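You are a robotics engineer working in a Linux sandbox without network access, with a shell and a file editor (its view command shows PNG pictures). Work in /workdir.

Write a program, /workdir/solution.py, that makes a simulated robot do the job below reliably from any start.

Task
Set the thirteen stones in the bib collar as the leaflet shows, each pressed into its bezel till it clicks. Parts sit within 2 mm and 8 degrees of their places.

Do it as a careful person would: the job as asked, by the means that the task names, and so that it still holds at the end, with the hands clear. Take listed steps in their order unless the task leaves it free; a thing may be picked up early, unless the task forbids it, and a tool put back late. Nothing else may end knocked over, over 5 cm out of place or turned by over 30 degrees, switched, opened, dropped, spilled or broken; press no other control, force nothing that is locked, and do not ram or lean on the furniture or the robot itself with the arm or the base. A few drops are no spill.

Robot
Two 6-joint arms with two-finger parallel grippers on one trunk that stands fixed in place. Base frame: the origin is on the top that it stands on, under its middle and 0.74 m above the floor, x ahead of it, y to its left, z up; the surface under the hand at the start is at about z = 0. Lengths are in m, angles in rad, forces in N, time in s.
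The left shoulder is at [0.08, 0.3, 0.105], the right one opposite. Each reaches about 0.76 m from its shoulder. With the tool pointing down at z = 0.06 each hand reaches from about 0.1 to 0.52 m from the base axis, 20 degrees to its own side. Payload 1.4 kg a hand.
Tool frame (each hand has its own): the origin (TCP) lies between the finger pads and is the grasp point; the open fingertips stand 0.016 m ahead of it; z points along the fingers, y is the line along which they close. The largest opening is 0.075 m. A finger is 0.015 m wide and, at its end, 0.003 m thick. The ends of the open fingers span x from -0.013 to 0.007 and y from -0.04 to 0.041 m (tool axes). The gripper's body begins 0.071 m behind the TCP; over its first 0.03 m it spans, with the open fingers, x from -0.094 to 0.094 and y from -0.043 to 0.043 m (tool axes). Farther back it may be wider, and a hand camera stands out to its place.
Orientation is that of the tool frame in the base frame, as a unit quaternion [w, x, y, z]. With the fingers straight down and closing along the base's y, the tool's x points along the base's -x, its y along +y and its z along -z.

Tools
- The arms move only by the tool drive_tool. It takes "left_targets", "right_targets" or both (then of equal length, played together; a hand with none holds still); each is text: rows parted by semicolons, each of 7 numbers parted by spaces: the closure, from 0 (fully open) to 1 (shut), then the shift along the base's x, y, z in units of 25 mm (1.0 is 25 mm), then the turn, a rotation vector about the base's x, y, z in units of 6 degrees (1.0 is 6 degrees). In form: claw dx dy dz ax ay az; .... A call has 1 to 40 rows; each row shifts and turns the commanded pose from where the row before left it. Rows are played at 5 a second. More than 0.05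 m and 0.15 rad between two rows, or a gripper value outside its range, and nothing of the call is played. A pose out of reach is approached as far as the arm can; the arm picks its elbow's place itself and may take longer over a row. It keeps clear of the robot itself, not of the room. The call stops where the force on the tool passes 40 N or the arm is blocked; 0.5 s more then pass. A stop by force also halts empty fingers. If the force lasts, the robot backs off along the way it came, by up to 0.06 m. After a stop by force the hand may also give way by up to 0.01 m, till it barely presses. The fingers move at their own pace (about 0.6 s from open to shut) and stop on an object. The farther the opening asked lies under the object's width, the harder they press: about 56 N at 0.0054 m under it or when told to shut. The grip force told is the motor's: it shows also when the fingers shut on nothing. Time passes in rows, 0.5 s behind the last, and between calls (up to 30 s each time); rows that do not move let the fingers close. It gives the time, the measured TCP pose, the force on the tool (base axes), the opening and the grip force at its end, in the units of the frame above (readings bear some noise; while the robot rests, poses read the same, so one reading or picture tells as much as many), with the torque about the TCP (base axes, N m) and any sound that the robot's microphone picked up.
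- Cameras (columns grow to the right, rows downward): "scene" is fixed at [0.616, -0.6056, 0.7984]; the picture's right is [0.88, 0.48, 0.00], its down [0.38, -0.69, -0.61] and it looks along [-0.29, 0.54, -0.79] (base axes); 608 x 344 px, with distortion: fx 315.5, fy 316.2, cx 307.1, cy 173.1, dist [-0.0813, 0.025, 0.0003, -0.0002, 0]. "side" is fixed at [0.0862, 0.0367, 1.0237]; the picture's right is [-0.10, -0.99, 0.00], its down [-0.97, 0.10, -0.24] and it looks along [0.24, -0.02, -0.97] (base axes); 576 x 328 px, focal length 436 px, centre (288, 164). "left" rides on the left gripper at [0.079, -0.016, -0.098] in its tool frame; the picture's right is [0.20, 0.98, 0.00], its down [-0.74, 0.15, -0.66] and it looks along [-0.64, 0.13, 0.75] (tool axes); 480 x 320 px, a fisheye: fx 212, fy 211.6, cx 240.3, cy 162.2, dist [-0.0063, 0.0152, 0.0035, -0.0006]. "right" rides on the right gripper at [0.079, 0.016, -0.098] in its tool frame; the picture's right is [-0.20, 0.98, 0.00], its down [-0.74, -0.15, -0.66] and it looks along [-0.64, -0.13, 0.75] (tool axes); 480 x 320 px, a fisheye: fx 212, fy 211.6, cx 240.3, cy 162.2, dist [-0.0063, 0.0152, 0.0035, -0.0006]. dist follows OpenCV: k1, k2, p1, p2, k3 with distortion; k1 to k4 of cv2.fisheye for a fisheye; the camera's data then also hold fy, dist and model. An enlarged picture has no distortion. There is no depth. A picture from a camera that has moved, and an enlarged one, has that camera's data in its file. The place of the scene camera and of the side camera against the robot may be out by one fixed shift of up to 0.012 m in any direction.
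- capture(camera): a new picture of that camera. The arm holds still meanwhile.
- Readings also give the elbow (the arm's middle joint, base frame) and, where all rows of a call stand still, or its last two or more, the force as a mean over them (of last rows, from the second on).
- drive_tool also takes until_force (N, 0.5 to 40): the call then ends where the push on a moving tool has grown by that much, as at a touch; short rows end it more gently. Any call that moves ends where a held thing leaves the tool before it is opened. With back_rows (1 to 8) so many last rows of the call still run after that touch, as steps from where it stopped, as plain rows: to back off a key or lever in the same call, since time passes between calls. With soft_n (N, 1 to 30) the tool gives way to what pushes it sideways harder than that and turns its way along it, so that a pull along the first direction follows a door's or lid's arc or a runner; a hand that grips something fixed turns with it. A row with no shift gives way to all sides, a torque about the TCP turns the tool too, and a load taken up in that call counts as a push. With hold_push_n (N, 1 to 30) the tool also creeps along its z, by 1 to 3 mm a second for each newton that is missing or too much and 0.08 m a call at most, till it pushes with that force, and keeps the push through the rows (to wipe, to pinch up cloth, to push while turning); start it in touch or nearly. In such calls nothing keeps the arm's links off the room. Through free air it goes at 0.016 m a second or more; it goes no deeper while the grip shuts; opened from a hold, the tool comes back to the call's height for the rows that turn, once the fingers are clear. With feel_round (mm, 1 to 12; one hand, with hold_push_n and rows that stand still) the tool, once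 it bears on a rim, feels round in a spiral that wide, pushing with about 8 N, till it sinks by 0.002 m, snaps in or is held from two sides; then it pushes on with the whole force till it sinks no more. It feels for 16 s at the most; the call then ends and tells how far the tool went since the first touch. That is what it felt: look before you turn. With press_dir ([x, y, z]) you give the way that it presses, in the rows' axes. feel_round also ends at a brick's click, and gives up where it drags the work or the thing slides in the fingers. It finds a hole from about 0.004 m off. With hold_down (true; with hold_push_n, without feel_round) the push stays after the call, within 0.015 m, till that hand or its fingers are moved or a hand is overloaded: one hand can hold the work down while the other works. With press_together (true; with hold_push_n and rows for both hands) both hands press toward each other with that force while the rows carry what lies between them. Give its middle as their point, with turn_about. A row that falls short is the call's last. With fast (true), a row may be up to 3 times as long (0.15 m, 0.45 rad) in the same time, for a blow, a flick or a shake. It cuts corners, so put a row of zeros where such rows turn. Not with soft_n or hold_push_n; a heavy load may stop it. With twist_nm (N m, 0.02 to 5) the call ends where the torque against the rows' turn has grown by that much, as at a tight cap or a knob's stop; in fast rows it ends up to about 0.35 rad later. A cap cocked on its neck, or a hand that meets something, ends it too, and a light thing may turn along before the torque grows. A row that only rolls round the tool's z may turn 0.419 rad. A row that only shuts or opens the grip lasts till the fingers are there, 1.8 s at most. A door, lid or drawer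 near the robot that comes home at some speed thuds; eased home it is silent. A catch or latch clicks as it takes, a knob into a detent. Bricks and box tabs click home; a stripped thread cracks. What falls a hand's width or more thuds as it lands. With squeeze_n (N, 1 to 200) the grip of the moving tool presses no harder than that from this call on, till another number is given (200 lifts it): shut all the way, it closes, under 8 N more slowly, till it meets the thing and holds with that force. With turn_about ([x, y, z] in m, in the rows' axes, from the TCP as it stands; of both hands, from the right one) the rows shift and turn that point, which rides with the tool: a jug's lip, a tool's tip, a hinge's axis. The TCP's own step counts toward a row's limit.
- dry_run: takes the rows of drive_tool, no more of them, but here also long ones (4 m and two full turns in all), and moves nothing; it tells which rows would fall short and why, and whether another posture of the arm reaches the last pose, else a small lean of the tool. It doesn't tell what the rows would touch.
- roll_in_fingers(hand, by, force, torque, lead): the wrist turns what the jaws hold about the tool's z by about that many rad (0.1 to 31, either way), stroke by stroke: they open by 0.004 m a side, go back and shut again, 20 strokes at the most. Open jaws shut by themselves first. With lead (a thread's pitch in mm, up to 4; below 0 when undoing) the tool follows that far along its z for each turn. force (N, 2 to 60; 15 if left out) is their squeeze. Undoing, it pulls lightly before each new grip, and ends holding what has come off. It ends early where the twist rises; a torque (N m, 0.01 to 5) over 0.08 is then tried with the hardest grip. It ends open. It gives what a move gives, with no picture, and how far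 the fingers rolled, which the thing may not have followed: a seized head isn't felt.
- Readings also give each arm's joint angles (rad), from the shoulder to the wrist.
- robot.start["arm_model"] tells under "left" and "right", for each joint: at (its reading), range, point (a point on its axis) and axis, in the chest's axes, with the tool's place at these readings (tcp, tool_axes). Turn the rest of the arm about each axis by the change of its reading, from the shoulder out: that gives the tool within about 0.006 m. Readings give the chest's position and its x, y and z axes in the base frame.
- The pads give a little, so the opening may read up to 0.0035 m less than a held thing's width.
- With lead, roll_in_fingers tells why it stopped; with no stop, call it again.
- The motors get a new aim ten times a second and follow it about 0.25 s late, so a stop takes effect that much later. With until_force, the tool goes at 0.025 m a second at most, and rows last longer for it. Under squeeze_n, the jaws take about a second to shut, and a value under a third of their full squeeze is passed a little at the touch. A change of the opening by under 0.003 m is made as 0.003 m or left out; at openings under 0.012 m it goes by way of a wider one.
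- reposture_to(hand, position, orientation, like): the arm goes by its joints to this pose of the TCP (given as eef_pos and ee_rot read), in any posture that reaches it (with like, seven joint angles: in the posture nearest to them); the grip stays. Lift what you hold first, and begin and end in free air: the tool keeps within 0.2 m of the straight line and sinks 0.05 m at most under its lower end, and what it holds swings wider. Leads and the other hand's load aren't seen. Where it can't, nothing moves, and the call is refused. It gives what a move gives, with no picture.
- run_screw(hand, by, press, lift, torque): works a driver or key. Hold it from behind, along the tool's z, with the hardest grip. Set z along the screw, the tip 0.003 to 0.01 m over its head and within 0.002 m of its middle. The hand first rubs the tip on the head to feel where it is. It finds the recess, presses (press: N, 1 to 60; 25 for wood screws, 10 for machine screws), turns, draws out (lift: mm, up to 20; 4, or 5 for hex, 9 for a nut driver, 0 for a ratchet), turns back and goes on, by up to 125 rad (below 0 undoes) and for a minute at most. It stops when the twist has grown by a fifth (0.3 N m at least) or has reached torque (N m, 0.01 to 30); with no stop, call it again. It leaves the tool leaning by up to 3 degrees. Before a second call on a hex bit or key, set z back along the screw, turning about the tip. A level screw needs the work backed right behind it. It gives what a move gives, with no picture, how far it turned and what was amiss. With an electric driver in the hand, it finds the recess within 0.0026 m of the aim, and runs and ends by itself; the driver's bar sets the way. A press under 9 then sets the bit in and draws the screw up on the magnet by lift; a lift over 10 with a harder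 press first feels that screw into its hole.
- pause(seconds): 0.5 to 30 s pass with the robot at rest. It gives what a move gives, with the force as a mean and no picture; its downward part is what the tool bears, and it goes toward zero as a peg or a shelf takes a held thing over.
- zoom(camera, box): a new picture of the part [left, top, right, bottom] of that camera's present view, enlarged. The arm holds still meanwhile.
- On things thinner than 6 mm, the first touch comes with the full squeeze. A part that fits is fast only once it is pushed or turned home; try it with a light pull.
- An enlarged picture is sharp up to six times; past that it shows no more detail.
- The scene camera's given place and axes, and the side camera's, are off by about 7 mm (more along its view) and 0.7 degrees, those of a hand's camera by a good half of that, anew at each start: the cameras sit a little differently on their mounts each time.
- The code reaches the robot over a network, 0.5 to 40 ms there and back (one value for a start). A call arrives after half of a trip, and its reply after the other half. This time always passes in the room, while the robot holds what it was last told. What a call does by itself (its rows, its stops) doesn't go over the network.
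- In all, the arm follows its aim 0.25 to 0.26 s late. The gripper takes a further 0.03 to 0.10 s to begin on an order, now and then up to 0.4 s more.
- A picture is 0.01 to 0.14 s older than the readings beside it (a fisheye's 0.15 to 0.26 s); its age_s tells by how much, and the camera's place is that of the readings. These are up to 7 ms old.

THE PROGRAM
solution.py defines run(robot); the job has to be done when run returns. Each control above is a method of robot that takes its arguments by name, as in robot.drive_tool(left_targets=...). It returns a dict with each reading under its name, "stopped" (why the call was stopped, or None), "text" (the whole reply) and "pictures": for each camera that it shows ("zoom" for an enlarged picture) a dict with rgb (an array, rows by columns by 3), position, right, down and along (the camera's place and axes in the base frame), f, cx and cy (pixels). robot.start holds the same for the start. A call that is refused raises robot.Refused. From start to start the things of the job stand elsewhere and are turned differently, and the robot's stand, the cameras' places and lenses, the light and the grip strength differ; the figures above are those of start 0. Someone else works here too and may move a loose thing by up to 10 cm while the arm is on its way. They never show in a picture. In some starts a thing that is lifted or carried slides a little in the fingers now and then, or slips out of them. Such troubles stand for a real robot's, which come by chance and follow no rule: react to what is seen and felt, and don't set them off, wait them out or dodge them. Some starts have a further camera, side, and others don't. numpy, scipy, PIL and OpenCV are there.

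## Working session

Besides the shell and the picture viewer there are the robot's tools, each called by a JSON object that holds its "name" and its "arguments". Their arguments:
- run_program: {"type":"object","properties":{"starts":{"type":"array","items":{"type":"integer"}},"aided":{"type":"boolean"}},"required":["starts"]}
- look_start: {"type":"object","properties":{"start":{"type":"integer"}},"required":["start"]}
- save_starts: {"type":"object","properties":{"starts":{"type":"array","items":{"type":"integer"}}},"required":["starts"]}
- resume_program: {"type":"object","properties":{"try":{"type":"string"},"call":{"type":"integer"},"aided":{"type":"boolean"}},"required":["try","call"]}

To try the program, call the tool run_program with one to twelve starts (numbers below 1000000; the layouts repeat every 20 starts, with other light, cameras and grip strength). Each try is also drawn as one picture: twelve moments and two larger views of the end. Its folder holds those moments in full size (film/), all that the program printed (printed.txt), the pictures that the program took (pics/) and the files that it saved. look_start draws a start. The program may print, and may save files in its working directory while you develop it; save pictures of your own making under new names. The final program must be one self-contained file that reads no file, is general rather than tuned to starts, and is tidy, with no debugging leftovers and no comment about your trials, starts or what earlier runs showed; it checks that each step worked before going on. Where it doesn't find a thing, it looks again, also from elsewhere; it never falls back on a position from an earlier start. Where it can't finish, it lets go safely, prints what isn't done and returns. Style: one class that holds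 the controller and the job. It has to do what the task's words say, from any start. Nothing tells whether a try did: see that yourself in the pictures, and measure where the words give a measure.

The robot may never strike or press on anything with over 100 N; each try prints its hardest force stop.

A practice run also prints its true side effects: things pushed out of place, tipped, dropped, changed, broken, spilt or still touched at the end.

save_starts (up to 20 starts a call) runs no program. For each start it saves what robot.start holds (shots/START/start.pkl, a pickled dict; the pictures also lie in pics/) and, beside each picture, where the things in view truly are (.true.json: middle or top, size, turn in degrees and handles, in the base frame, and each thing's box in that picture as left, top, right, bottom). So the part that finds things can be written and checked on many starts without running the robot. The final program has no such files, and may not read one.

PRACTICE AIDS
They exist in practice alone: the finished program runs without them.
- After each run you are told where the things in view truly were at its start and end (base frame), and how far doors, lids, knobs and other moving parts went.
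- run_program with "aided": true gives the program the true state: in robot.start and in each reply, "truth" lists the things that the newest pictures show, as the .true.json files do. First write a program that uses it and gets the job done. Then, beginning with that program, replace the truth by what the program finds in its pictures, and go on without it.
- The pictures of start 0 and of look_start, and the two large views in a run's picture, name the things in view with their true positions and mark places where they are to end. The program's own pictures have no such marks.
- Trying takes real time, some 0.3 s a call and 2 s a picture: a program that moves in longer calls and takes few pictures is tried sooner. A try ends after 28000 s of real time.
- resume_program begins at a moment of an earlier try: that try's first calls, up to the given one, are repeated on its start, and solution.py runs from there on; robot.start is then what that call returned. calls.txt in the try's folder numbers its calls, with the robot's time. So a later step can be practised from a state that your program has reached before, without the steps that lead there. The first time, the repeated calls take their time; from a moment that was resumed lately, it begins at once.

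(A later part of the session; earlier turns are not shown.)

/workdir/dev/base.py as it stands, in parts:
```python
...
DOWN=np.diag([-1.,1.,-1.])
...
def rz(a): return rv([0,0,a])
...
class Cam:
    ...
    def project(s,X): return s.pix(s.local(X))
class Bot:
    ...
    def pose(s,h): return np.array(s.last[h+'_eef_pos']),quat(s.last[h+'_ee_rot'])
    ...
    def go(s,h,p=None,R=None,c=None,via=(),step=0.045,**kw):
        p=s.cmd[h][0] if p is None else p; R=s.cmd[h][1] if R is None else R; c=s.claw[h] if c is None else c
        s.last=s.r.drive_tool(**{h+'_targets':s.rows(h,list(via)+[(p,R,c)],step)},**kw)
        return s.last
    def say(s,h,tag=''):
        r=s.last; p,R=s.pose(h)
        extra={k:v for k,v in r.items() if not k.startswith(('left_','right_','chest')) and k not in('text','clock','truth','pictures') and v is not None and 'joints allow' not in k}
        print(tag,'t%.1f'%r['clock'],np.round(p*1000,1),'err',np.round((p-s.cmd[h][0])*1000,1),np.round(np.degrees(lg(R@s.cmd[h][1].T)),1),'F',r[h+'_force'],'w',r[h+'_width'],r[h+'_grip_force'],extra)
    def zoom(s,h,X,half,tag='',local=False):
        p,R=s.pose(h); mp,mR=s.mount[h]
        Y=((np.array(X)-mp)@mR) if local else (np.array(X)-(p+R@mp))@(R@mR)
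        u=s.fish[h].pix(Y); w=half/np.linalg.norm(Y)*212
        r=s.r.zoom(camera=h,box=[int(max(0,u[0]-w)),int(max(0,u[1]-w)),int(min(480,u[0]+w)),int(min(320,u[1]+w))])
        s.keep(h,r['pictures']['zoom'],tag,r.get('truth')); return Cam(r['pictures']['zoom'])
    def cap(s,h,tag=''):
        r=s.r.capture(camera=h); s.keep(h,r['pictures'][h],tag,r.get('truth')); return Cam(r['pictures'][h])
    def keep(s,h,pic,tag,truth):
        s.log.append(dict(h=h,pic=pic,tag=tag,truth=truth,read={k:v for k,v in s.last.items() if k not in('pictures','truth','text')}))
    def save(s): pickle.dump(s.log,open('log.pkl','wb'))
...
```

{"name": "run_program", "arguments": {"starts": [2,6,11], "aided": true}}

```text
start 2: the program ran to its end; ended at 37 s after 34 calls; force stops 0; side effects: none; picture: runs/005_start2/film.png
truly, at the start (base frame, m): teal round stone middle [0.404, 0.244, 0.018], turned -89.0 degrees; teal round stone middle [0.359, 0.143, 0.018], turned -14.0 degrees; teal round stone middle [0.354, -0.169, 0.018], turned 23.0 degrees; teal round stone middle [0.224, 0.2, 0.018], turned 131.0 degrees; red round stone middle [0.388, -0.258, 0.018], turned 172.0 degrees; red round stone middle [0.402, -0.185, 0.018], turned -28.0 degrees; yellow round stone middle [0.398, 0.195, 0.018], turned 29.0 degrees; purple hexagon stone middle [0.231, -0.291, 0.018], turned -176.0 degrees; green drop stone middle [0.259, 0.369, 0.018], turned 16.0 degrees; white oval stone middle [0.301, 0.39, 0.006], turned -77.0 degrees; white oval stone middle [0.18, 0.19, 0.018], turned -43.0 degrees; blue square stone middle [0.337, -0.275, 0.018], turned 123.0 degrees; blue square stone middle [0.299, -0.328, 0.006], turned -12.0 degrees; beige project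 board middle [0.315, 0.03, 0.009], turned -90.0 degrees; bib collar middle [0.328, 0.03, 0.015], turned -90.0 degrees; leaflet middle [0.573, 0.03, 0.133], turned -90.0 degrees
truly, at the end (base frame, m): teal round stone middle [0.404, 0.244, 0.018], turned -89.0 degrees; teal round stone middle [0.359, 0.143, 0.018], turned -14.0 degrees; teal round stone middle [0.354, -0.169, 0.018], turned 23.0 degrees; teal round stone middle [0.224, 0.2, 0.018], turned 131.0 degrees; red round stone middle [0.388, -0.258, 0.018], turned 172.0 degrees; red round stone middle [0.402, -0.185, 0.018], turned -28.0 degrees; yellow round stone middle [0.398, 0.195, 0.018], turned 29.0 degrees; purple hexagon stone middle [0.231, -0.291, 0.018], turned -176.0 degrees; green drop stone middle [0.259, 0.369, 0.018], turned 16.0 degrees; white oval stone middle [0.301, 0.39, 0.006], turned -77.0 degrees; white oval stone middle [0.18, 0.19, 0.018], turned -43.0 degrees; blue square stone middle [0.337, -0.275, 0.018], turned 123.0 degrees; blue square stone middle [0.299, -0.328, 0.006], turned -12.0 degrees; beige project board middle [0.315, 0.03, 0.009], turned -90.0 degrees; bib collar middle [0.328, 0.03, 0.015], turned -90.0 degrees; leaflet middle [0.573, 0.03, 0.133], turned -90.0 degrees
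 t2.1 [325.8  31.9  78.3] err [-2.2  1.9  3.3] [-0.6  0.6  0. ] F [-4.9, 5.5, -1.3] w 0.0749 0.0 {}
 t3.9 [299.9  28.9  92.8] err [ 1.9 -1.1 -2.2] [0.6 1.3 0.6] F [2.7, -2.7, 0.6] w 0.0749 0.0 {}
 t5.7 [297.9  70.3  64.3] err [-0.1  0.3 -0.7] [1.  0.7 0.5] F [5.0, -5.3, 1.9] w 0.0749 0.1 {}
 t8.0 [289.5  43.7  86. ] err [ 1.5 13.7  1. ] [ -4.8  -5.4 -25.7] F [-0.8, -0.1, 0.9] w 0.0749 0.1 {'left hand out of reach, approached as far as the arm can': 'row 9 (row 9: joint 4 at its end (1 is at the shoulder); short by 0.003 m and 0.07 rad)'}
white oval stone t11.1 [284.6 400.3  70.9] err [ 3.3 13.9  0.9] [  5.   -3.7 -25.2] F [5.9, 0.5, 1.6] w 0.0749 0.2 {}
white oval stone t13.3 [294.8 384.2  68.8] err [ 1.4 12.7 -1.2] [  6.1   1.7 -25.5] F [-3.1, -1.1, -0.9] w 0.0749 0.0 {}
blue square stone t16.9 [ 281.1 -327.    69.1] err [ 2.1 -0.2 -0.9] [0.5 1.9 0.2] F [5.7, 0.0, 1.0] w 0.0749 0.1 {}
blue square stone t19.1 [ 288.8 -310.2   69. ] err [-0.4  0.4 -1. ] [1.6 0.9 0.7] F [3.6, -0.7, 0.5] w 0.0749 0.1 {}
purple hexagon stone t22.4 [ 215.  -290.3   70.5] err [4.  1.2 0.5] [ 0.3  2.  -0. ] F [4.3, -0.6, 2.8] w 0.0749 0.2 {}
purple hexagon stone t24.1 [ 220.3 -305.1   70.1] err [2.9 0.6 0.1] [-0.5  1.5 -0.6] F [3.7, -0.8, 1.0] w 0.0749 0.0 {}
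green drop stone t27.0 [244.3 378.3  72.3] err [ 5.  12.6  2.3] [  4.7  -3.5 -25. ] F [4.2, 0.5, 1.2] w 0.0749 0.0 {}
green drop stone t29.2 [252.8 363.1  68.3] err [ 1.7 12.5 -1.7] [  5.8   2.1 -25.7] F [-3.6, -1.8, -0.9] w 0.0749 0.0 {}
white oval stone t33.1 [195.5 231.2  76.1] err [34.1 33.9  6.1] [  2.2  -5.6 -21.2] F [3.1, -1.9, 1.1] w 0.0749 0.2 {'left hand out of reach, approached as far as the arm can': "row 5 (row 5: the arm would meet the robot's body; short by 0.037 m and 0.07 rad)"}
white oval stone t34.8 [208.7 240.5  76.9] err [36.5 32.1  6.9] [ -2.5  -6.2 -21. ] F [1.4, -2.7, 1.3] w 0.0749 0.1 {}
real 92.97176361083984

start 6: the program ran to its end; ended at 35 s after 34 calls; force stops 0; side effects: none; picture: runs/005_start6/film.png
truly, at the start (base frame, m): teal round stone middle [0.326, 0.152, 0.018], turned 108.0 degrees; teal round stone middle [0.452, 0.167, 0.018], turned 102.0 degrees; teal round stone middle [0.455, -0.185, 0.018], turned 48.0 degrees; teal round stone middle [0.195, 0.151, 0.006], turned -75.0 degrees; red round stone middle [0.428, -0.327, 0.018], turned -8.0 degrees; red round stone middle [0.429, -0.242, 0.018], turned -158.0 degrees; yellow round stone middle [0.437, 0.133, 0.018], turned 180.0 degrees; purple hexagon stone middle [0.191, -0.192, 0.006], turned 39.0 degrees; green drop stone middle [0.312, 0.334, 0.006], turned 5.0 degrees; white oval stone middle [0.438, 0.259, 0.018], turned 127.0 degrees; white oval stone middle [0.276, 0.102, 0.018], turned 99.0 degrees; blue square stone middle [0.363, -0.382, 0.006], turned -147.0 degrees; blue square stone middle [0.194, -0.153, 0.006], turned 99.0 degrees; beige project board middle [0.365, -0.02, 0.009], turned -90.0 degrees; bib collar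 middle [0.378, -0.02, 0.015], turned -90.0 degrees; leaflet middle [0.631, -0.061, 0.133], turned -92.0 degrees
truly, at the end (base frame, m): teal round stone middle [0.326, 0.152, 0.018], turned 108.0 degrees; teal round stone middle [0.452, 0.167, 0.018], turned 102.0 degrees; teal round stone middle [0.455, -0.185, 0.018], turned 48.0 degrees; teal round stone middle [0.195, 0.151, 0.006], turned -75.0 degrees; red round stone middle [0.428, -0.327, 0.018], turned -8.0 degrees; red round stone middle [0.429, -0.242, 0.018], turned -158.0 degrees; yellow round stone middle [0.437, 0.133, 0.018], turned 180.0 degrees; purple hexagon stone middle [0.191, -0.192, 0.006], turned 39.0 degrees; green drop stone middle [0.312, 0.334, 0.006], turned 5.0 degrees; white oval stone middle [0.438, 0.259, 0.018], turned 127.0 degrees; white oval stone middle [0.276, 0.102, 0.018], turned 99.0 degrees; blue square stone middle [0.363, -0.382, 0.006], turned -147.0 degrees; blue square stone middle [0.194, -0.153, 0.006], turned 99.0 degrees; bib collar middle [0.378, -0.02, 0.015], turned -90.0 degrees; beige project board middle [0.365, -0.02, 0.009], turned -90.0 degrees; leaflet middle [0.631, -0.061, 0.133], turned -92.0 degrees
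 t2.1 [378.2 -19.5  74.5] err [ 0.2  0.5 -0.5] [0.6 1.  0.2] F [-8.5, -7.0, -3.7] w 0.075 0.1 {}
 t3.9 [348.8 -19.   90.9] err [ 0.8  1.  -4.1] [-0.9  1.9 -0.6] F [5.3, 5.2, 2.3] w 0.075 0.0 {}
 t5.6 [347.   21.4  69.4] err [-1.   1.4  4.4] [-0.7  0.1 -0.6] F [3.3, 4.2, 2.9] w 0.075 0.1 {}
 t6.4 [349.3  23.4  82. ] err [11.3 43.4 -3. ] [ 13.7 -17.2  78.8] F [-7.5, -8.8, -3.9] w 0.075 0.0 {'right hand out of reach, approached as far as the arm can': 'row 1 (row 1: joint 4 at its end (1 is at the shoulder); short by 0.009 m and 0.0 rad)'}
purple hexagon stone t9.9 [ 179.2 -155.    68.3] err [ 7.  43.8 -1.7] [ -7.7 -20.1  79.4] F [2.2, 0.2, -0.2] w 0.075 0.0 {}
purple hexagon stone t11.6 [ 192.3 -169.9   68.3] err [ 9.6 40.3 -1.7] [  8.1 -20.5  78.9] F [-0.4, 1.5, 1.3] w 0.075 0.1 {}
blue square stone t14.9 [ 353.3 -339.7   71.3] err [10.1 39.7  1.3] [-17.  -14.   79.2] F [0.2, 0.5, 1.3] w 0.075 0.0 {}
blue square stone t17.0 [ 363.2 -325.1   66.3] err [ 8.7 38.8 -3.7] [-20.1   6.1  79.6] F [-4.6, -0.6, -1.8] w 0.075 0.0 {}
green drop stone t20.5 [294.1 332.9  72.4] err [2.1 0.2 2.4] [-0.3  1.   0.1] F [5.6, 0.4, 1.3] w 0.075 0.1 {}
green drop stone t22.6 [303.3 316.   71. ] err [ 1.  -0.5  1. ] [-0.5  0.2 -0.2] F [3.3, 0.1, 0.4] w 0.075 0.1 {}
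white oval stone t25.9 [417.2 259.5  74.3] err [-0.8 -0.6  4.3] [-0.6  0.1  0.1] F [-7.8, 0.9, -2.9] w 0.075 0.0 {}
white oval stone t28.1 [426.1 241.1  66.1] err [-0.2 -1.7 -3.9] [-0.6  0.9 -0.2] F [5.4, -0.9, -0.2] w 0.075 0.1 {}
white oval stone t31.5 [249.5 110.9  70.3] err [-7.9  1.6  0.3] [-0.1  1.3  0.3] F [-2.7, 3.0, -1.3] w 0.075 0.1 {}
white oval stone t33.7 [258.7  90.   68. ] err [-1.1 -0.2 -2. ] [-0.5  0.7 -0.3] F [5.1, -3.3, 1.0] w 0.075 0.0 {}
real 89.35659313201904

start 11: the program ran to its end; ended at 37 s after 34 calls; force stops 0; side effects: none; picture: runs/005_start11/film.png
truly, at the start (base frame, m): teal round stone middle [0.49, 0.13, 0.018], turned -142.0 degrees; teal round stone middle [0.34, 0.168, 0.018], turned -116.0 degrees; teal round stone middle [0.402, -0.247, 0.018], turned 75.0 degrees; teal round stone middle [0.187, -0.026, 0.007], turned 81.0 degrees; red round stone middle [0.433, -0.377, 0.006], turned -81.0 degrees; red round stone middle [0.359, -0.192, 0.018], turned 103.0 degrees; yellow round stone middle [0.371, 0.207, 0.018], turned -93.0 degrees; purple hexagon stone middle [0.207, -0.223, 0.011], turned 90.0 degrees; green drop stone middle [0.298, 0.301, 0.018], turned -98.0 degrees; white oval stone middle [0.41, 0.268, 0.018], turned -165.0 degrees; white oval stone middle [0.23, 0.152, 0.018], turned -111.0 degrees; blue square stone middle [0.363, -0.378, 0.006], turned -63.0 degrees; blue square stone middle [0.235, -0.175, 0.018], turned -52.0 degrees; beige project board middle [0.365, -0.02, 0.009], turned -90.0 degrees; bib collar middle [0.378, -0.02, 0.015], turned -90.0 degrees; leaflet middle [0.623, -0.02, 0.133], turned -90.0 degrees
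truly, at the end (base frame, m): teal round stone middle [0.49, 0.13, 0.018], turned -142.0 degrees; teal round stone middle [0.34, 0.168, 0.018], turned -116.0 degrees; teal round stone middle [0.402, -0.247, 0.018], turned 75.0 degrees; teal round stone middle [0.187, -0.026, 0.007], turned 81.0 degrees; red round stone middle [0.433, -0.377, 0.006], turned -81.0 degrees; red round stone middle [0.359, -0.192, 0.018], turned 103.0 degrees; yellow round stone middle [0.371, 0.207, 0.018], turned -93.0 degrees; purple hexagon stone middle [0.207, -0.223, 0.011], turned 90.0 degrees; green drop stone middle [0.298, 0.301, 0.018], turned -98.0 degrees; white oval stone middle [0.41, 0.268, 0.018], turned -165.0 degrees; white oval stone middle [0.23, 0.152, 0.018], turned -111.0 degrees; blue square stone middle [0.363, -0.378, 0.006], turned -63.0 degrees; blue square stone middle [0.235, -0.175, 0.018], turned -52.0 degrees; bib collar middle [0.378, -0.02, 0.015], turned -90.0 degrees; beige project board middle [0.365, -0.02, 0.009], turned -90.0 degrees; leaflet middle [0.623, -0.02, 0.133], turned -90.0 degrees
 t2.2 [378.8 -23.4  78. ] err [ 0.8 -3.4  3. ] [0.5 1.  0. ] F [-8.6, -6.4, -2.2] w 0.075 0.1 {}
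 t4.0 [348.5 -21.2  90.2] err [ 0.5 -1.2 -4.8] [-1.2  2.2 -0.5] F [4.3, 3.4, 1.5] w 0.075 0.0 {}
 t6.0 [347.4  18.5  68.9] err [-0.6 -1.5  3.9] [-1.   0.7 -0.8] F [-8.4, -8.6, -3.4] w 0.075 0.1 {}
 t6.8 [347.1  18.8  81.1] err [ 9.1 38.8 -3.9] [ 13.5 -16.   78.8] F [-4.5, -5.6, -2.0] w 0.075 0.1 {'right hand out of reach, approached as far as the arm can': 'row 1 (row 1: joint 4 at its end (1 is at the shoulder); short by 0.014 m and 0.0 rad)'}
teal round stone t10.7 [179.1   0.5  61.7] err [ 9.  37.3 -8.3] [ -4.1 -20.6  79.2] F [-0.2, -6.4, -1.8] w 0.075 0.1 {}
teal round stone t12.5 [191.9  -6.6  61.3] err [ 8.9 39.  -8.7] [ 11.7 -17.3  78.8] F [-0.4, -1.6, -1.8] w 0.075 0.2 {}
purple hexagon stone t16.4 [ 197.6 -186.    63.9] err [10.  41.8 -6.1] [-10.  -18.6  78.9] F [2.8, 1.8, 0.9] w 0.075 0.1 {}
purple hexagon stone t18.2 [ 208.6 -198.7   64.9] err [11.7 41.6 -5.1] [  5.5 -21.3  78.8] F [2.5, 1.5, 1.6] w 0.075 0.0 {}
green drop stone t21.6 [280.2 299.4  69.4] err [ 2.2 -1.6 -0.6] [-0.5  1.3 -0. ] F [5.4, -1.0, 1.3] w 0.075 0.1 {}
green drop stone t23.8 [288.4 285.2  69.5] err [ 1.2  1.1 -0.5] [-0.9  0.7 -0.7] F [2.9, 0.1, 1.2] w 0.075 0.1 {}
white oval stone t26.9 [387.4 270.6  71.3] err [-2.6  1.7  1.3] [-0.4  1.   0.2] F [-6.1, 0.7, -1.0] w 0.075 0.2 {}
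white oval stone t29.1 [398.3 252.   67. ] err [-0.1  0.3 -3. ] [-0.7  0.9 -0.5] F [-1.2, -0.4, -1.2] w 0.075 0.1 {}
white oval stone t32.7 [211.5 158.3  70. ] err [ 0.2 -0.7  0. ] [-0.2  1.3 -0.2] F [3.9, -2.2, 1.1] w 0.075 0.1 {}
white oval stone t34.5 [223.8 169.4  69.3] err [ 1.8 -0.9 -0.7] [0.6 1.  0.7] F [2.9, -1.6, 1.5] w 0.075 0.1 {}
real 91.49385237693787
```

```bash
cd /workdir; ls -d runs/*; tail -qn1 runs/00[5-7]*/printed.txt
```

```text
runs/002_start1
runs/003_start1
runs/004_start0
runs/005_start11
runs/005_start2
runs/005_start6
real 91.49385237693787
real 92.97176361083984
real 89.35659313201904
```

```bash
cd /workdir
cat > tmp/crops.py <<'E'
import sys,pickle,cv2,numpy as np,glob
out=sys.argv[1]; cols=int(sys.argv[2]); size=int(sys.argv[3]); pat=sys.argv[4]
ims=[]
for d in sys.argv[5:]:
    for i,e in enumerate(pickle.load(open(d+'/log.pkl','rb'))):
        if not __import__('re').search(pat,e['tag']): continue
        r=e['pic']['rgb']; im=np.zeros((size,size,3),np.uint8); s=size/max(r.shape[:2]); r=cv2.resize(r,None,fx=s,fy=s,interpolation=cv2.INTER_AREA)[:size,:size]; im[:r.shape[0],:r.shape[1]]=r
        cv2.putText(im,'%d %s'%(i,e['tag']),(2,11),0,0.38,(255,255,0),1); ims.append(im)
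while len(ims)%cols: ims.append(np.zeros_like(ims[0]))
cv2.imwrite(out,np.vstack([np.hstack(ims[i:i+cols]) for i in range(0,len(ims),cols)])[...,::-1])
E
python3 tmp/crops.py tmp/m.png 8 240 stone runs/005_start2 runs/005_start6 runs/005_start11;  python3 tmp/crops.py tmp/m2.png 4 400 collar runs/005_start6
```

```text
(no output)
```

View /workdir/tmp/m.png

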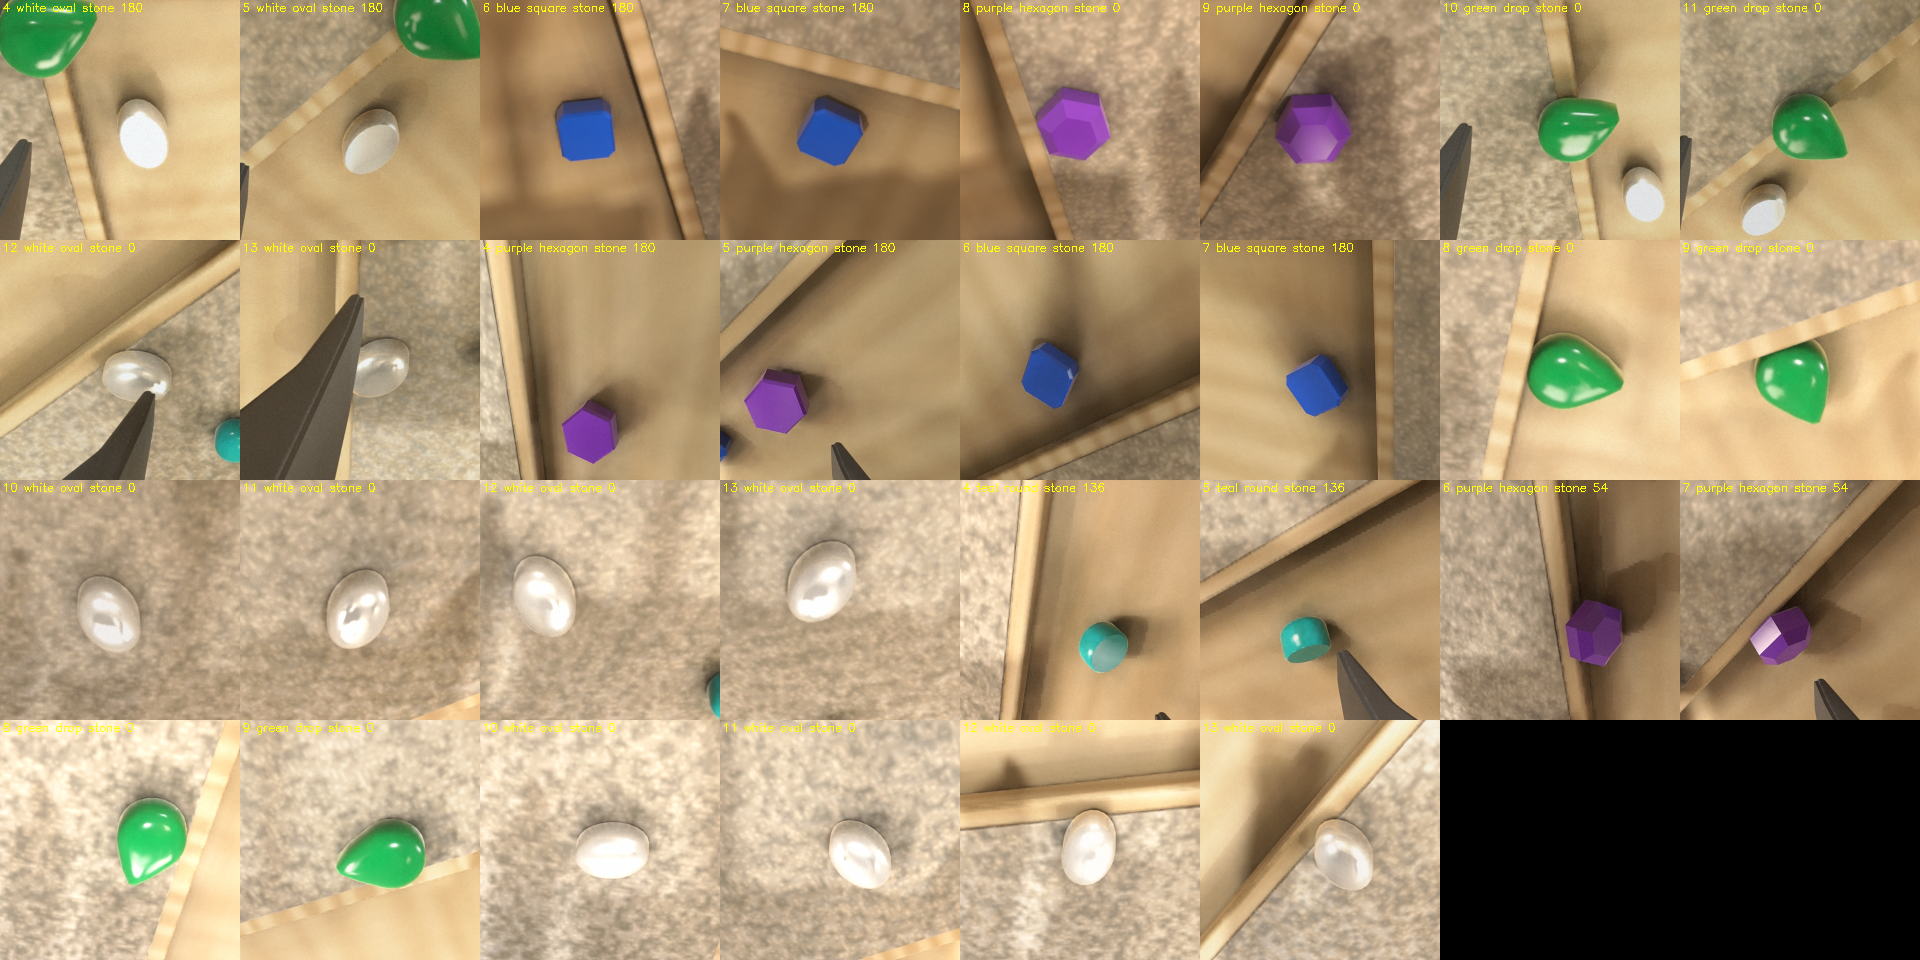

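View /workdir/tmp/m2.png

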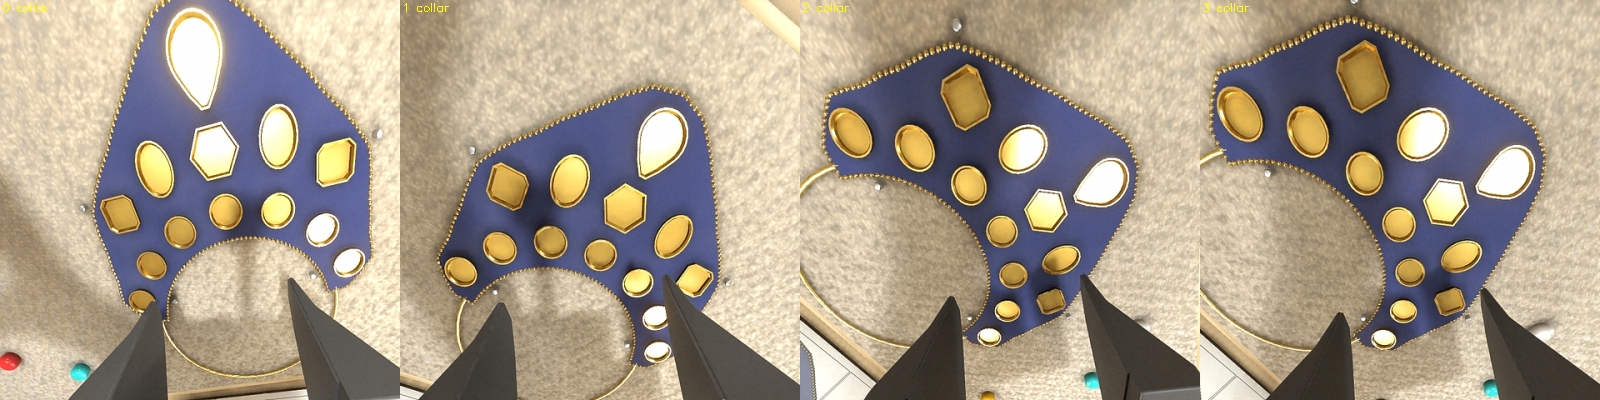

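```bash
cd /workdir; cat > tmp/col0.py <<'E'
exec(open('/workdir/dev/base.py').read())
import json
p=json.load(open('runs/003_start1/pics/006_zoom.json')); p['rgb']=cv2.imread('runs/003_start1/pics/006_zoom.png')[...,::-1].copy()
c=Cam(p)
s=0.0002; N=1400
xs=0.378+(N/2-np.arange(N))*s; ys=-0.02+(N/2-np.arange(N))*s
X=np.stack([*np.meshgrid(xs,ys,indexing='ij'),np.full((N,N),0.017)],-1)
u=c.project(X).astype(np.float32)
im=cv2.remap(c.rgb,u[...,0],u[...,1],cv2.INTER_CUBIC)
f=im.astype(float); navy=(f[...,2]>f[...,0]*1.1).astype(np.uint8)
n,l,st,ce=cv2.connectedComponentsWithStats(1-navy)
P=[]
for i in range(1,n):
    if 3000<st[i,4]<30000:
        P.append(((N/2-ce[i,1])*s*1000,(N/2-ce[i,0])*s*1000,st[i,2]*s*1000,st[i,3]*s*1000,st[i,4]*s*s*1e6))
P=np.array(P); print(P.round(1))
top=P[np.abs(P[:,4]-np.median(P[:,4]))<40]
A=np.c_[2*top[:,:2],np.ones(len(top))]; w=np.linalg.lstsq(A,(top[:,:2]**2).sum(1),rcond=None)[0]; print(w[:2],np.sqrt(w[2]+w[:2]@w[:2]))
d=P[:,:2]-w[:2]; print(np.c_[np.hypot(*d.T),np.degrees(np.arctan2(d[:,1],-d[:,0]))].round(1))
cv2.imwrite('tmp/m.png',cv2.resize(im,None,fx=.5,fy=.5,interpolation=cv2.INTER_AREA)[...,::-1])
E
python3 tmp/col0.py
```

```text
[[ -22.    55.1   23.2   24.4  435.4]
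 [ -22.   -58.5   22.6   22.8  398.3]
 [ -39.    29.2   22.8   24.   422.1]
 [ -38.9  -32.1   22.6   22.8  402.2]
 [ -44.9   -1.5   22.8   23.2  412.6]
 [ -56.6   61.6   23.6   24.8  498. ]
 [ -56.6  -64.6   22.6   23.2  474.3]
 [ -73.6   32.5   22.8   30.2  533.7]
 [ -73.7  -35.3   22.6   29.6  521.8]
 [ -74.7   -1.4   28.8   27.   594.4]
 [-109.9   -1.3   27.4   35.2  695.9]]
[-50.4936  -1.5033] 63.38257763798981
[[  63.4  116.7]
 [  63.7 -116.6]
 [  32.7  110.5]
 [  32.8 -110.8]
 [   5.6 -179.7]
 [  63.4   84.5]
 [  63.4  -84.5]
 [  41.1   55.8]
 [  41.   -55.5]
 [  24.2    0.2]
 [  59.4    0.2]]
```

View /workdir/tmp/m.png

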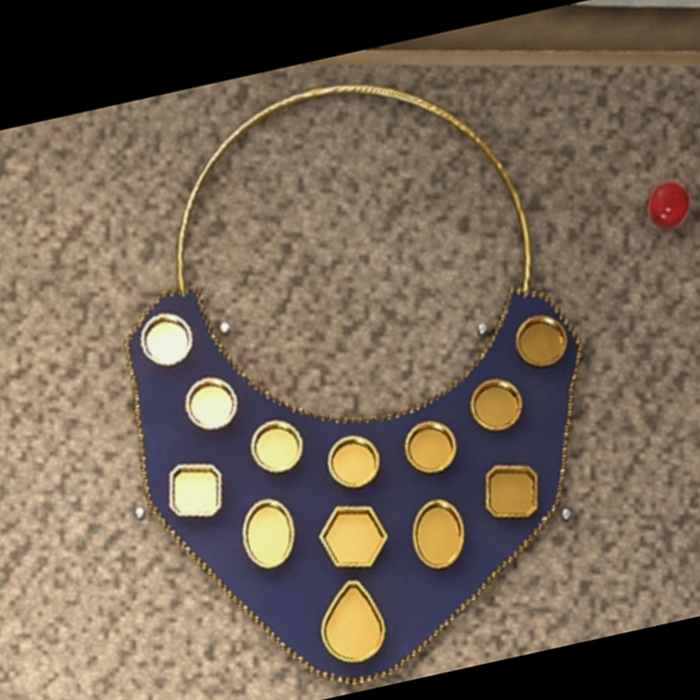

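```bash
cd /workdir; cat >> dev/base.py <<'E'
def fixed_zoom(b,name,X,half,tag=''):
    c=Cam(b.r.start['pictures'][name]); u=c.project(np.array(X)); w=half/np.linalg.norm(np.array(X)-c.pos)*c.K[0,0]
    r=b.r.zoom(camera=name,box=[int(u[0]-w*1.75),int(u[1]-w),int(u[0]+w*1.75),int(u[1]+w)]); b.keep(name,r['pictures']['zoom'],tag,r.get('truth'))
def settle(b,h,p,n=3,tol=0.001):
    for i in range(n):
        e=np.array(p)-b.pose(h)[0]
        if np.abs(e).max()<tol: break
        b.go(h,b.cmd[h][0]+e)
E
cat > dev/e3.py <<'E'
def run(robot):
    b=Bot(robot); T=robot.start['truth']; h='right'
    b.go('left',[.25,.48,.1],rz(.7)@DOWN)
    X=np.array([t for t in T if t['name'].startswith('teal') and t['centre'][1]<0][0]['centre'])
    R=DOWN
    b.go(h,X+[0,0,.05],R,0.55); b.say(h,'hover')
    c=b.zoom(h,X,0.04,'hover')
    f=c.rgb.astype(float); m=(f[...,1]>f[...,0]*1.5)&(f[...,2]>f[...,0]*1.3)
    v,u=np.nonzero(m); d=c.R@np.linalg.solve(c.K,[u.mean(),v.mean(),1]); Y=c.pos+d*(0.018-c.pos[2])/d[2]
    print('seen',Y,'true',X)
    b.go(h,Y+[0,0,.025]); settle(b,h,Y+[0,0,.025]); b.say(h,'near')
    b.zoom(h,[0,0,0.01],0.04,'near',True); fixed_zoom(b,'side',X+[0,0,.02],0.03,'near')
    b.go(h,b.cmd[h][0]+[0,0,-.03],step=0.005,until_force=4); b.say(h,'touch')
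    b.zoom(h,[0,0,0.01],0.04,'touch',True); fixed_zoom(b,'side',X+[0,0,.02],0.03,'touch')
    b.cmd[h]=(b.pose(h)[0],R)
    b.go(h); b.say(h,'still')
    b.go(h,b.cmd[h][0]+[0,0,.003]); b.say(h,'up')
    b.go(h,b.cmd[h][0]+[0,0,.003]); b.say(h,'up')
    b.go(h,b.cmd[h][0]+[0,0,.003]); b.say(h,'up')
    b.go(h,c=1); b.say(h,'shut')
    b.zoom(h,[0,0,0.01],0.025,'shut',True); fixed_zoom(b,'side',X+[0,0,.02],0.03,'shut')
    b.go(h,b.cmd[h][0]+[0,0,.03]); b.say(h,'lift')
    b.zoom(h,[0,0,0.01],0.025,'lift',True); fixed_zoom(b,'side',X+[0,0,.04],0.03,'lift')
    print([t for t in b.log[-1]['truth'] if t['name'].startswith('teal')])
    B=np.array([.378+.004,-.02-.075,.018])+Y-X
    b.go(h,B+[0,0,.025]); settle(b,h,B+[0,0,.025]); b.say(h,'over')
    b.zoom(h,[0,0,0.01],0.025,'over',True); b.zoom(h,[0,0,0.01],0.07,'over',True); b.cap(h,'over'); fixed_zoom(b,'side',B+[0,0,.02],0.03,'over')
    print([t for t in b.log[-1]['truth'] if t['name'].startswith('teal')])
    b.save()
E
cat dev/base.py dev/e3.py > solution.py
```

```text
(no output)
```

{"name": "run_program", "arguments": {"starts": [6], "aided": true}}

```text
start 6: the program ran to its end; ended at 14 s after 28 calls; force stops 0; side effects: none; picture: runs/006_start6/film.png
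truly, at the start (base frame, m): teal round stone middle [0.326, 0.152, 0.018], turned 108.0 degrees; teal round stone middle [0.452, 0.167, 0.018], turned 102.0 degrees; teal round stone middle [0.455, -0.185, 0.018], turned 48.0 degrees; teal round stone middle [0.195, 0.151, 0.006], turned -75.0 degrees; red round stone middle [0.428, -0.327, 0.018], turned -8.0 degrees; red round stone middle [0.429, -0.242, 0.018], turned -158.0 degrees; yellow round stone middle [0.437, 0.133, 0.018], turned 180.0 degrees; purple hexagon stone middle [0.191, -0.192, 0.006], turned 39.0 degrees; green drop stone middle [0.312, 0.334, 0.006], turned 5.0 degrees; white oval stone middle [0.438, 0.259, 0.018], turned 127.0 degrees; white oval stone middle [0.276, 0.102, 0.018], turned 99.0 degrees; blue square stone middle [0.363, -0.382, 0.006], turned -147.0 degrees; blue square stone middle [0.194, -0.153, 0.006], turned 99.0 degrees; beige project board middle [0.365, -0.02, 0.009], turned -90.0 degrees; bib collar middle [0.378, -0.02, 0.015], turned -90.0 degrees; leaflet middle [0.631, -0.061, 0.133], turned -92.0 degrees
truly, at the end (base frame, m): teal round stone middle [0.326, 0.152, 0.018], turned 108.0 degrees; teal round stone middle [0.452, 0.167, 0.018], turned 102.0 degrees; teal round stone middle [0.455, -0.185, 0.018], turned 48.0 degrees; teal round stone middle [0.195, 0.151, 0.006], turned -75.0 degrees; red round stone middle [0.428, -0.327, 0.018], turned -8.0 degrees; red round stone middle [0.429, -0.242, 0.018], turned -158.0 degrees; yellow round stone middle [0.437, 0.133, 0.018], turned 180.0 degrees; purple hexagon stone middle [0.191, -0.192, 0.006], turned 39.0 degrees; green drop stone middle [0.312, 0.334, 0.006], turned 5.0 degrees; white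 oval stone middle [0.438, 0.259, 0.018], turned 127.0 degrees; white oval stone middle [0.276, 0.102, 0.018], turned 99.0 degrees; blue square stone middle [0.363, -0.382, 0.006], turned -147.0 degrees; blue square stone middle [0.194, -0.153, 0.006], turned 99.0 degrees; beige project board middle [0.365, -0.02, 0.009], turned -90.0 degrees; bib collar middle [0.378, -0.02, 0.015], turned -90.0 degrees; leaflet middle [0.631, -0.061, 0.133], turned -92.0 degrees
8 ] true [ 0.455 -0.185  0.018]
near t6.1 [ 453.4 -180.3   48.4] err [-0.4 -1.5 -2.4] [0.2 1.4 0.2] F [-6.9, -1.8, -2.8] w 0.0339 0.1 {}
touch t7.2 [ 453.9 -180.2   46.5] err [ 0.1 -1.4 25.7] [0.2 1.3 0.2] F [-2.5, -0.5, -1.8] w 0.0339 0.1 {'stopped': "stopped in row 3 (right hand): the force on the tool changed by as much as was asked; the commanded pose now lies on the row's line, as far along as the tool got", 'stopped in row 3 (right hand)': "the force on the tool changed by as much as was asked; the commanded pose now lies on the row's line, as far along as the tool got"}
still t8.0 [ 453.3 -180.1   47.1] err [-0.6  0.1  0.6] [0.2 1.3 0.2] F [-4.2, -0.9, -1.0] w 0.0339 0.0 {}
up t8.7 [ 453.1 -180.1   50. ] err [-0.8  0.1  0.5] [0.2 1.4 0.2] F [-4.0, -1.0, -2.5] w 0.0339 0.0 {}
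up t9.4 [ 452.4 -180.3   52.6] err [-1.5 -0.1  0.1] [0.2 1.5 0.2] F [-4.2, -0.9, -2.6] w 0.0339 0.0 {}
up t10.2 [ 452.2 -180.4   54.8] err [-1.7 -0.2 -0.7] [0.3 1.6 0.2] F [-3.1, -1.9, -1.8] w 0.0339 0.0 {}
shut t11.1 [ 453.  -180.4   57.8] err [-0.9 -0.2  2.3] [0.3 1.4 0. ] F [-4.4, -1.5, -1.4] w 0.0 39.2 {}
lift t11.9 [ 457.  -179.1   92.4] err [3.1 1.1 6.9] [ 0.7 -0.1  0.1] F [-8.8, -3.1, -3.3] w 0.0 39.1 {}
[{'name': 'teal round stone', 'centre': [0.326, 0.152, 0.018], 'size': [0.016, 0.016, 0.012], 'yaw': 108.0, 'tilt': 0, 'foot_top_z': [0.012, 0.024]}, {'name': 'teal round stone', 'centre': [0.452, 0.167, 0.018], 'size': [0.016, 0.016, 0.012], 'yaw': 102.0, 'tilt': 0, 'foot_top_z': [0.012, 0.024]}, {'name': 'teal round stone', 'centre': [0.455, -0.185, 0.018], 'size': [0.016, 0.016, 0.012], 'yaw': 48.0, 'tilt': 0, 'foot_top_z': [0.012, 0.024]}, {'name': 'teal round stone', 'centre': [0.195, 0.151, 0.006], 'size': [0.016, 0.016, 0.012], 'yaw': -75.0, 'tilt': 0, 'foot_top_z': [0.0, 0.012]}]
over t13.8 [378.2 -90.8  42.9] err [-0.9 -1.5  0. ] [-0.2  2.2  0.1] F [2.9, 1.4, -0.6] w 0.0 39.2 {}
[{'name': 'teal round stone', 'centre': [0.326, 0.152, 0.018], 'size': [0.016, 0.016, 0.012], 'yaw': 108.0, 'tilt': 0, 'foot_top_z': [0.012, 0.024]}, {'name': 'teal round stone', 'centre': [0.452, 0.167, 0.018], 'size': [0.016, 0.016, 0.012], 'yaw': 102.0, 'tilt': 0, 'foot_top_z': [0.012, 0.024]}, {'name': 'teal round stone', 'centre': [0.455, -0.185, 0.018], 'size': [0.016, 0.016, 0.012], 'yaw': 48.0, 'tilt': 0, 'foot_top_z': [0.012, 0.024]}, {'name': 'teal round stone', 'centre': [0.195, 0.151, 0.006], 'size': [0.016, 0.016, 0.012], 'yaw': -75.0, 'tilt': 0, 'foot_top_z': [0.0, 0.012]}]
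```

```bash
cd /workdir; python3 tmp/crops.py tmp/m.png 4 480 . $(ls -d runs/* | tail -1)
```

```text
(no output)
```

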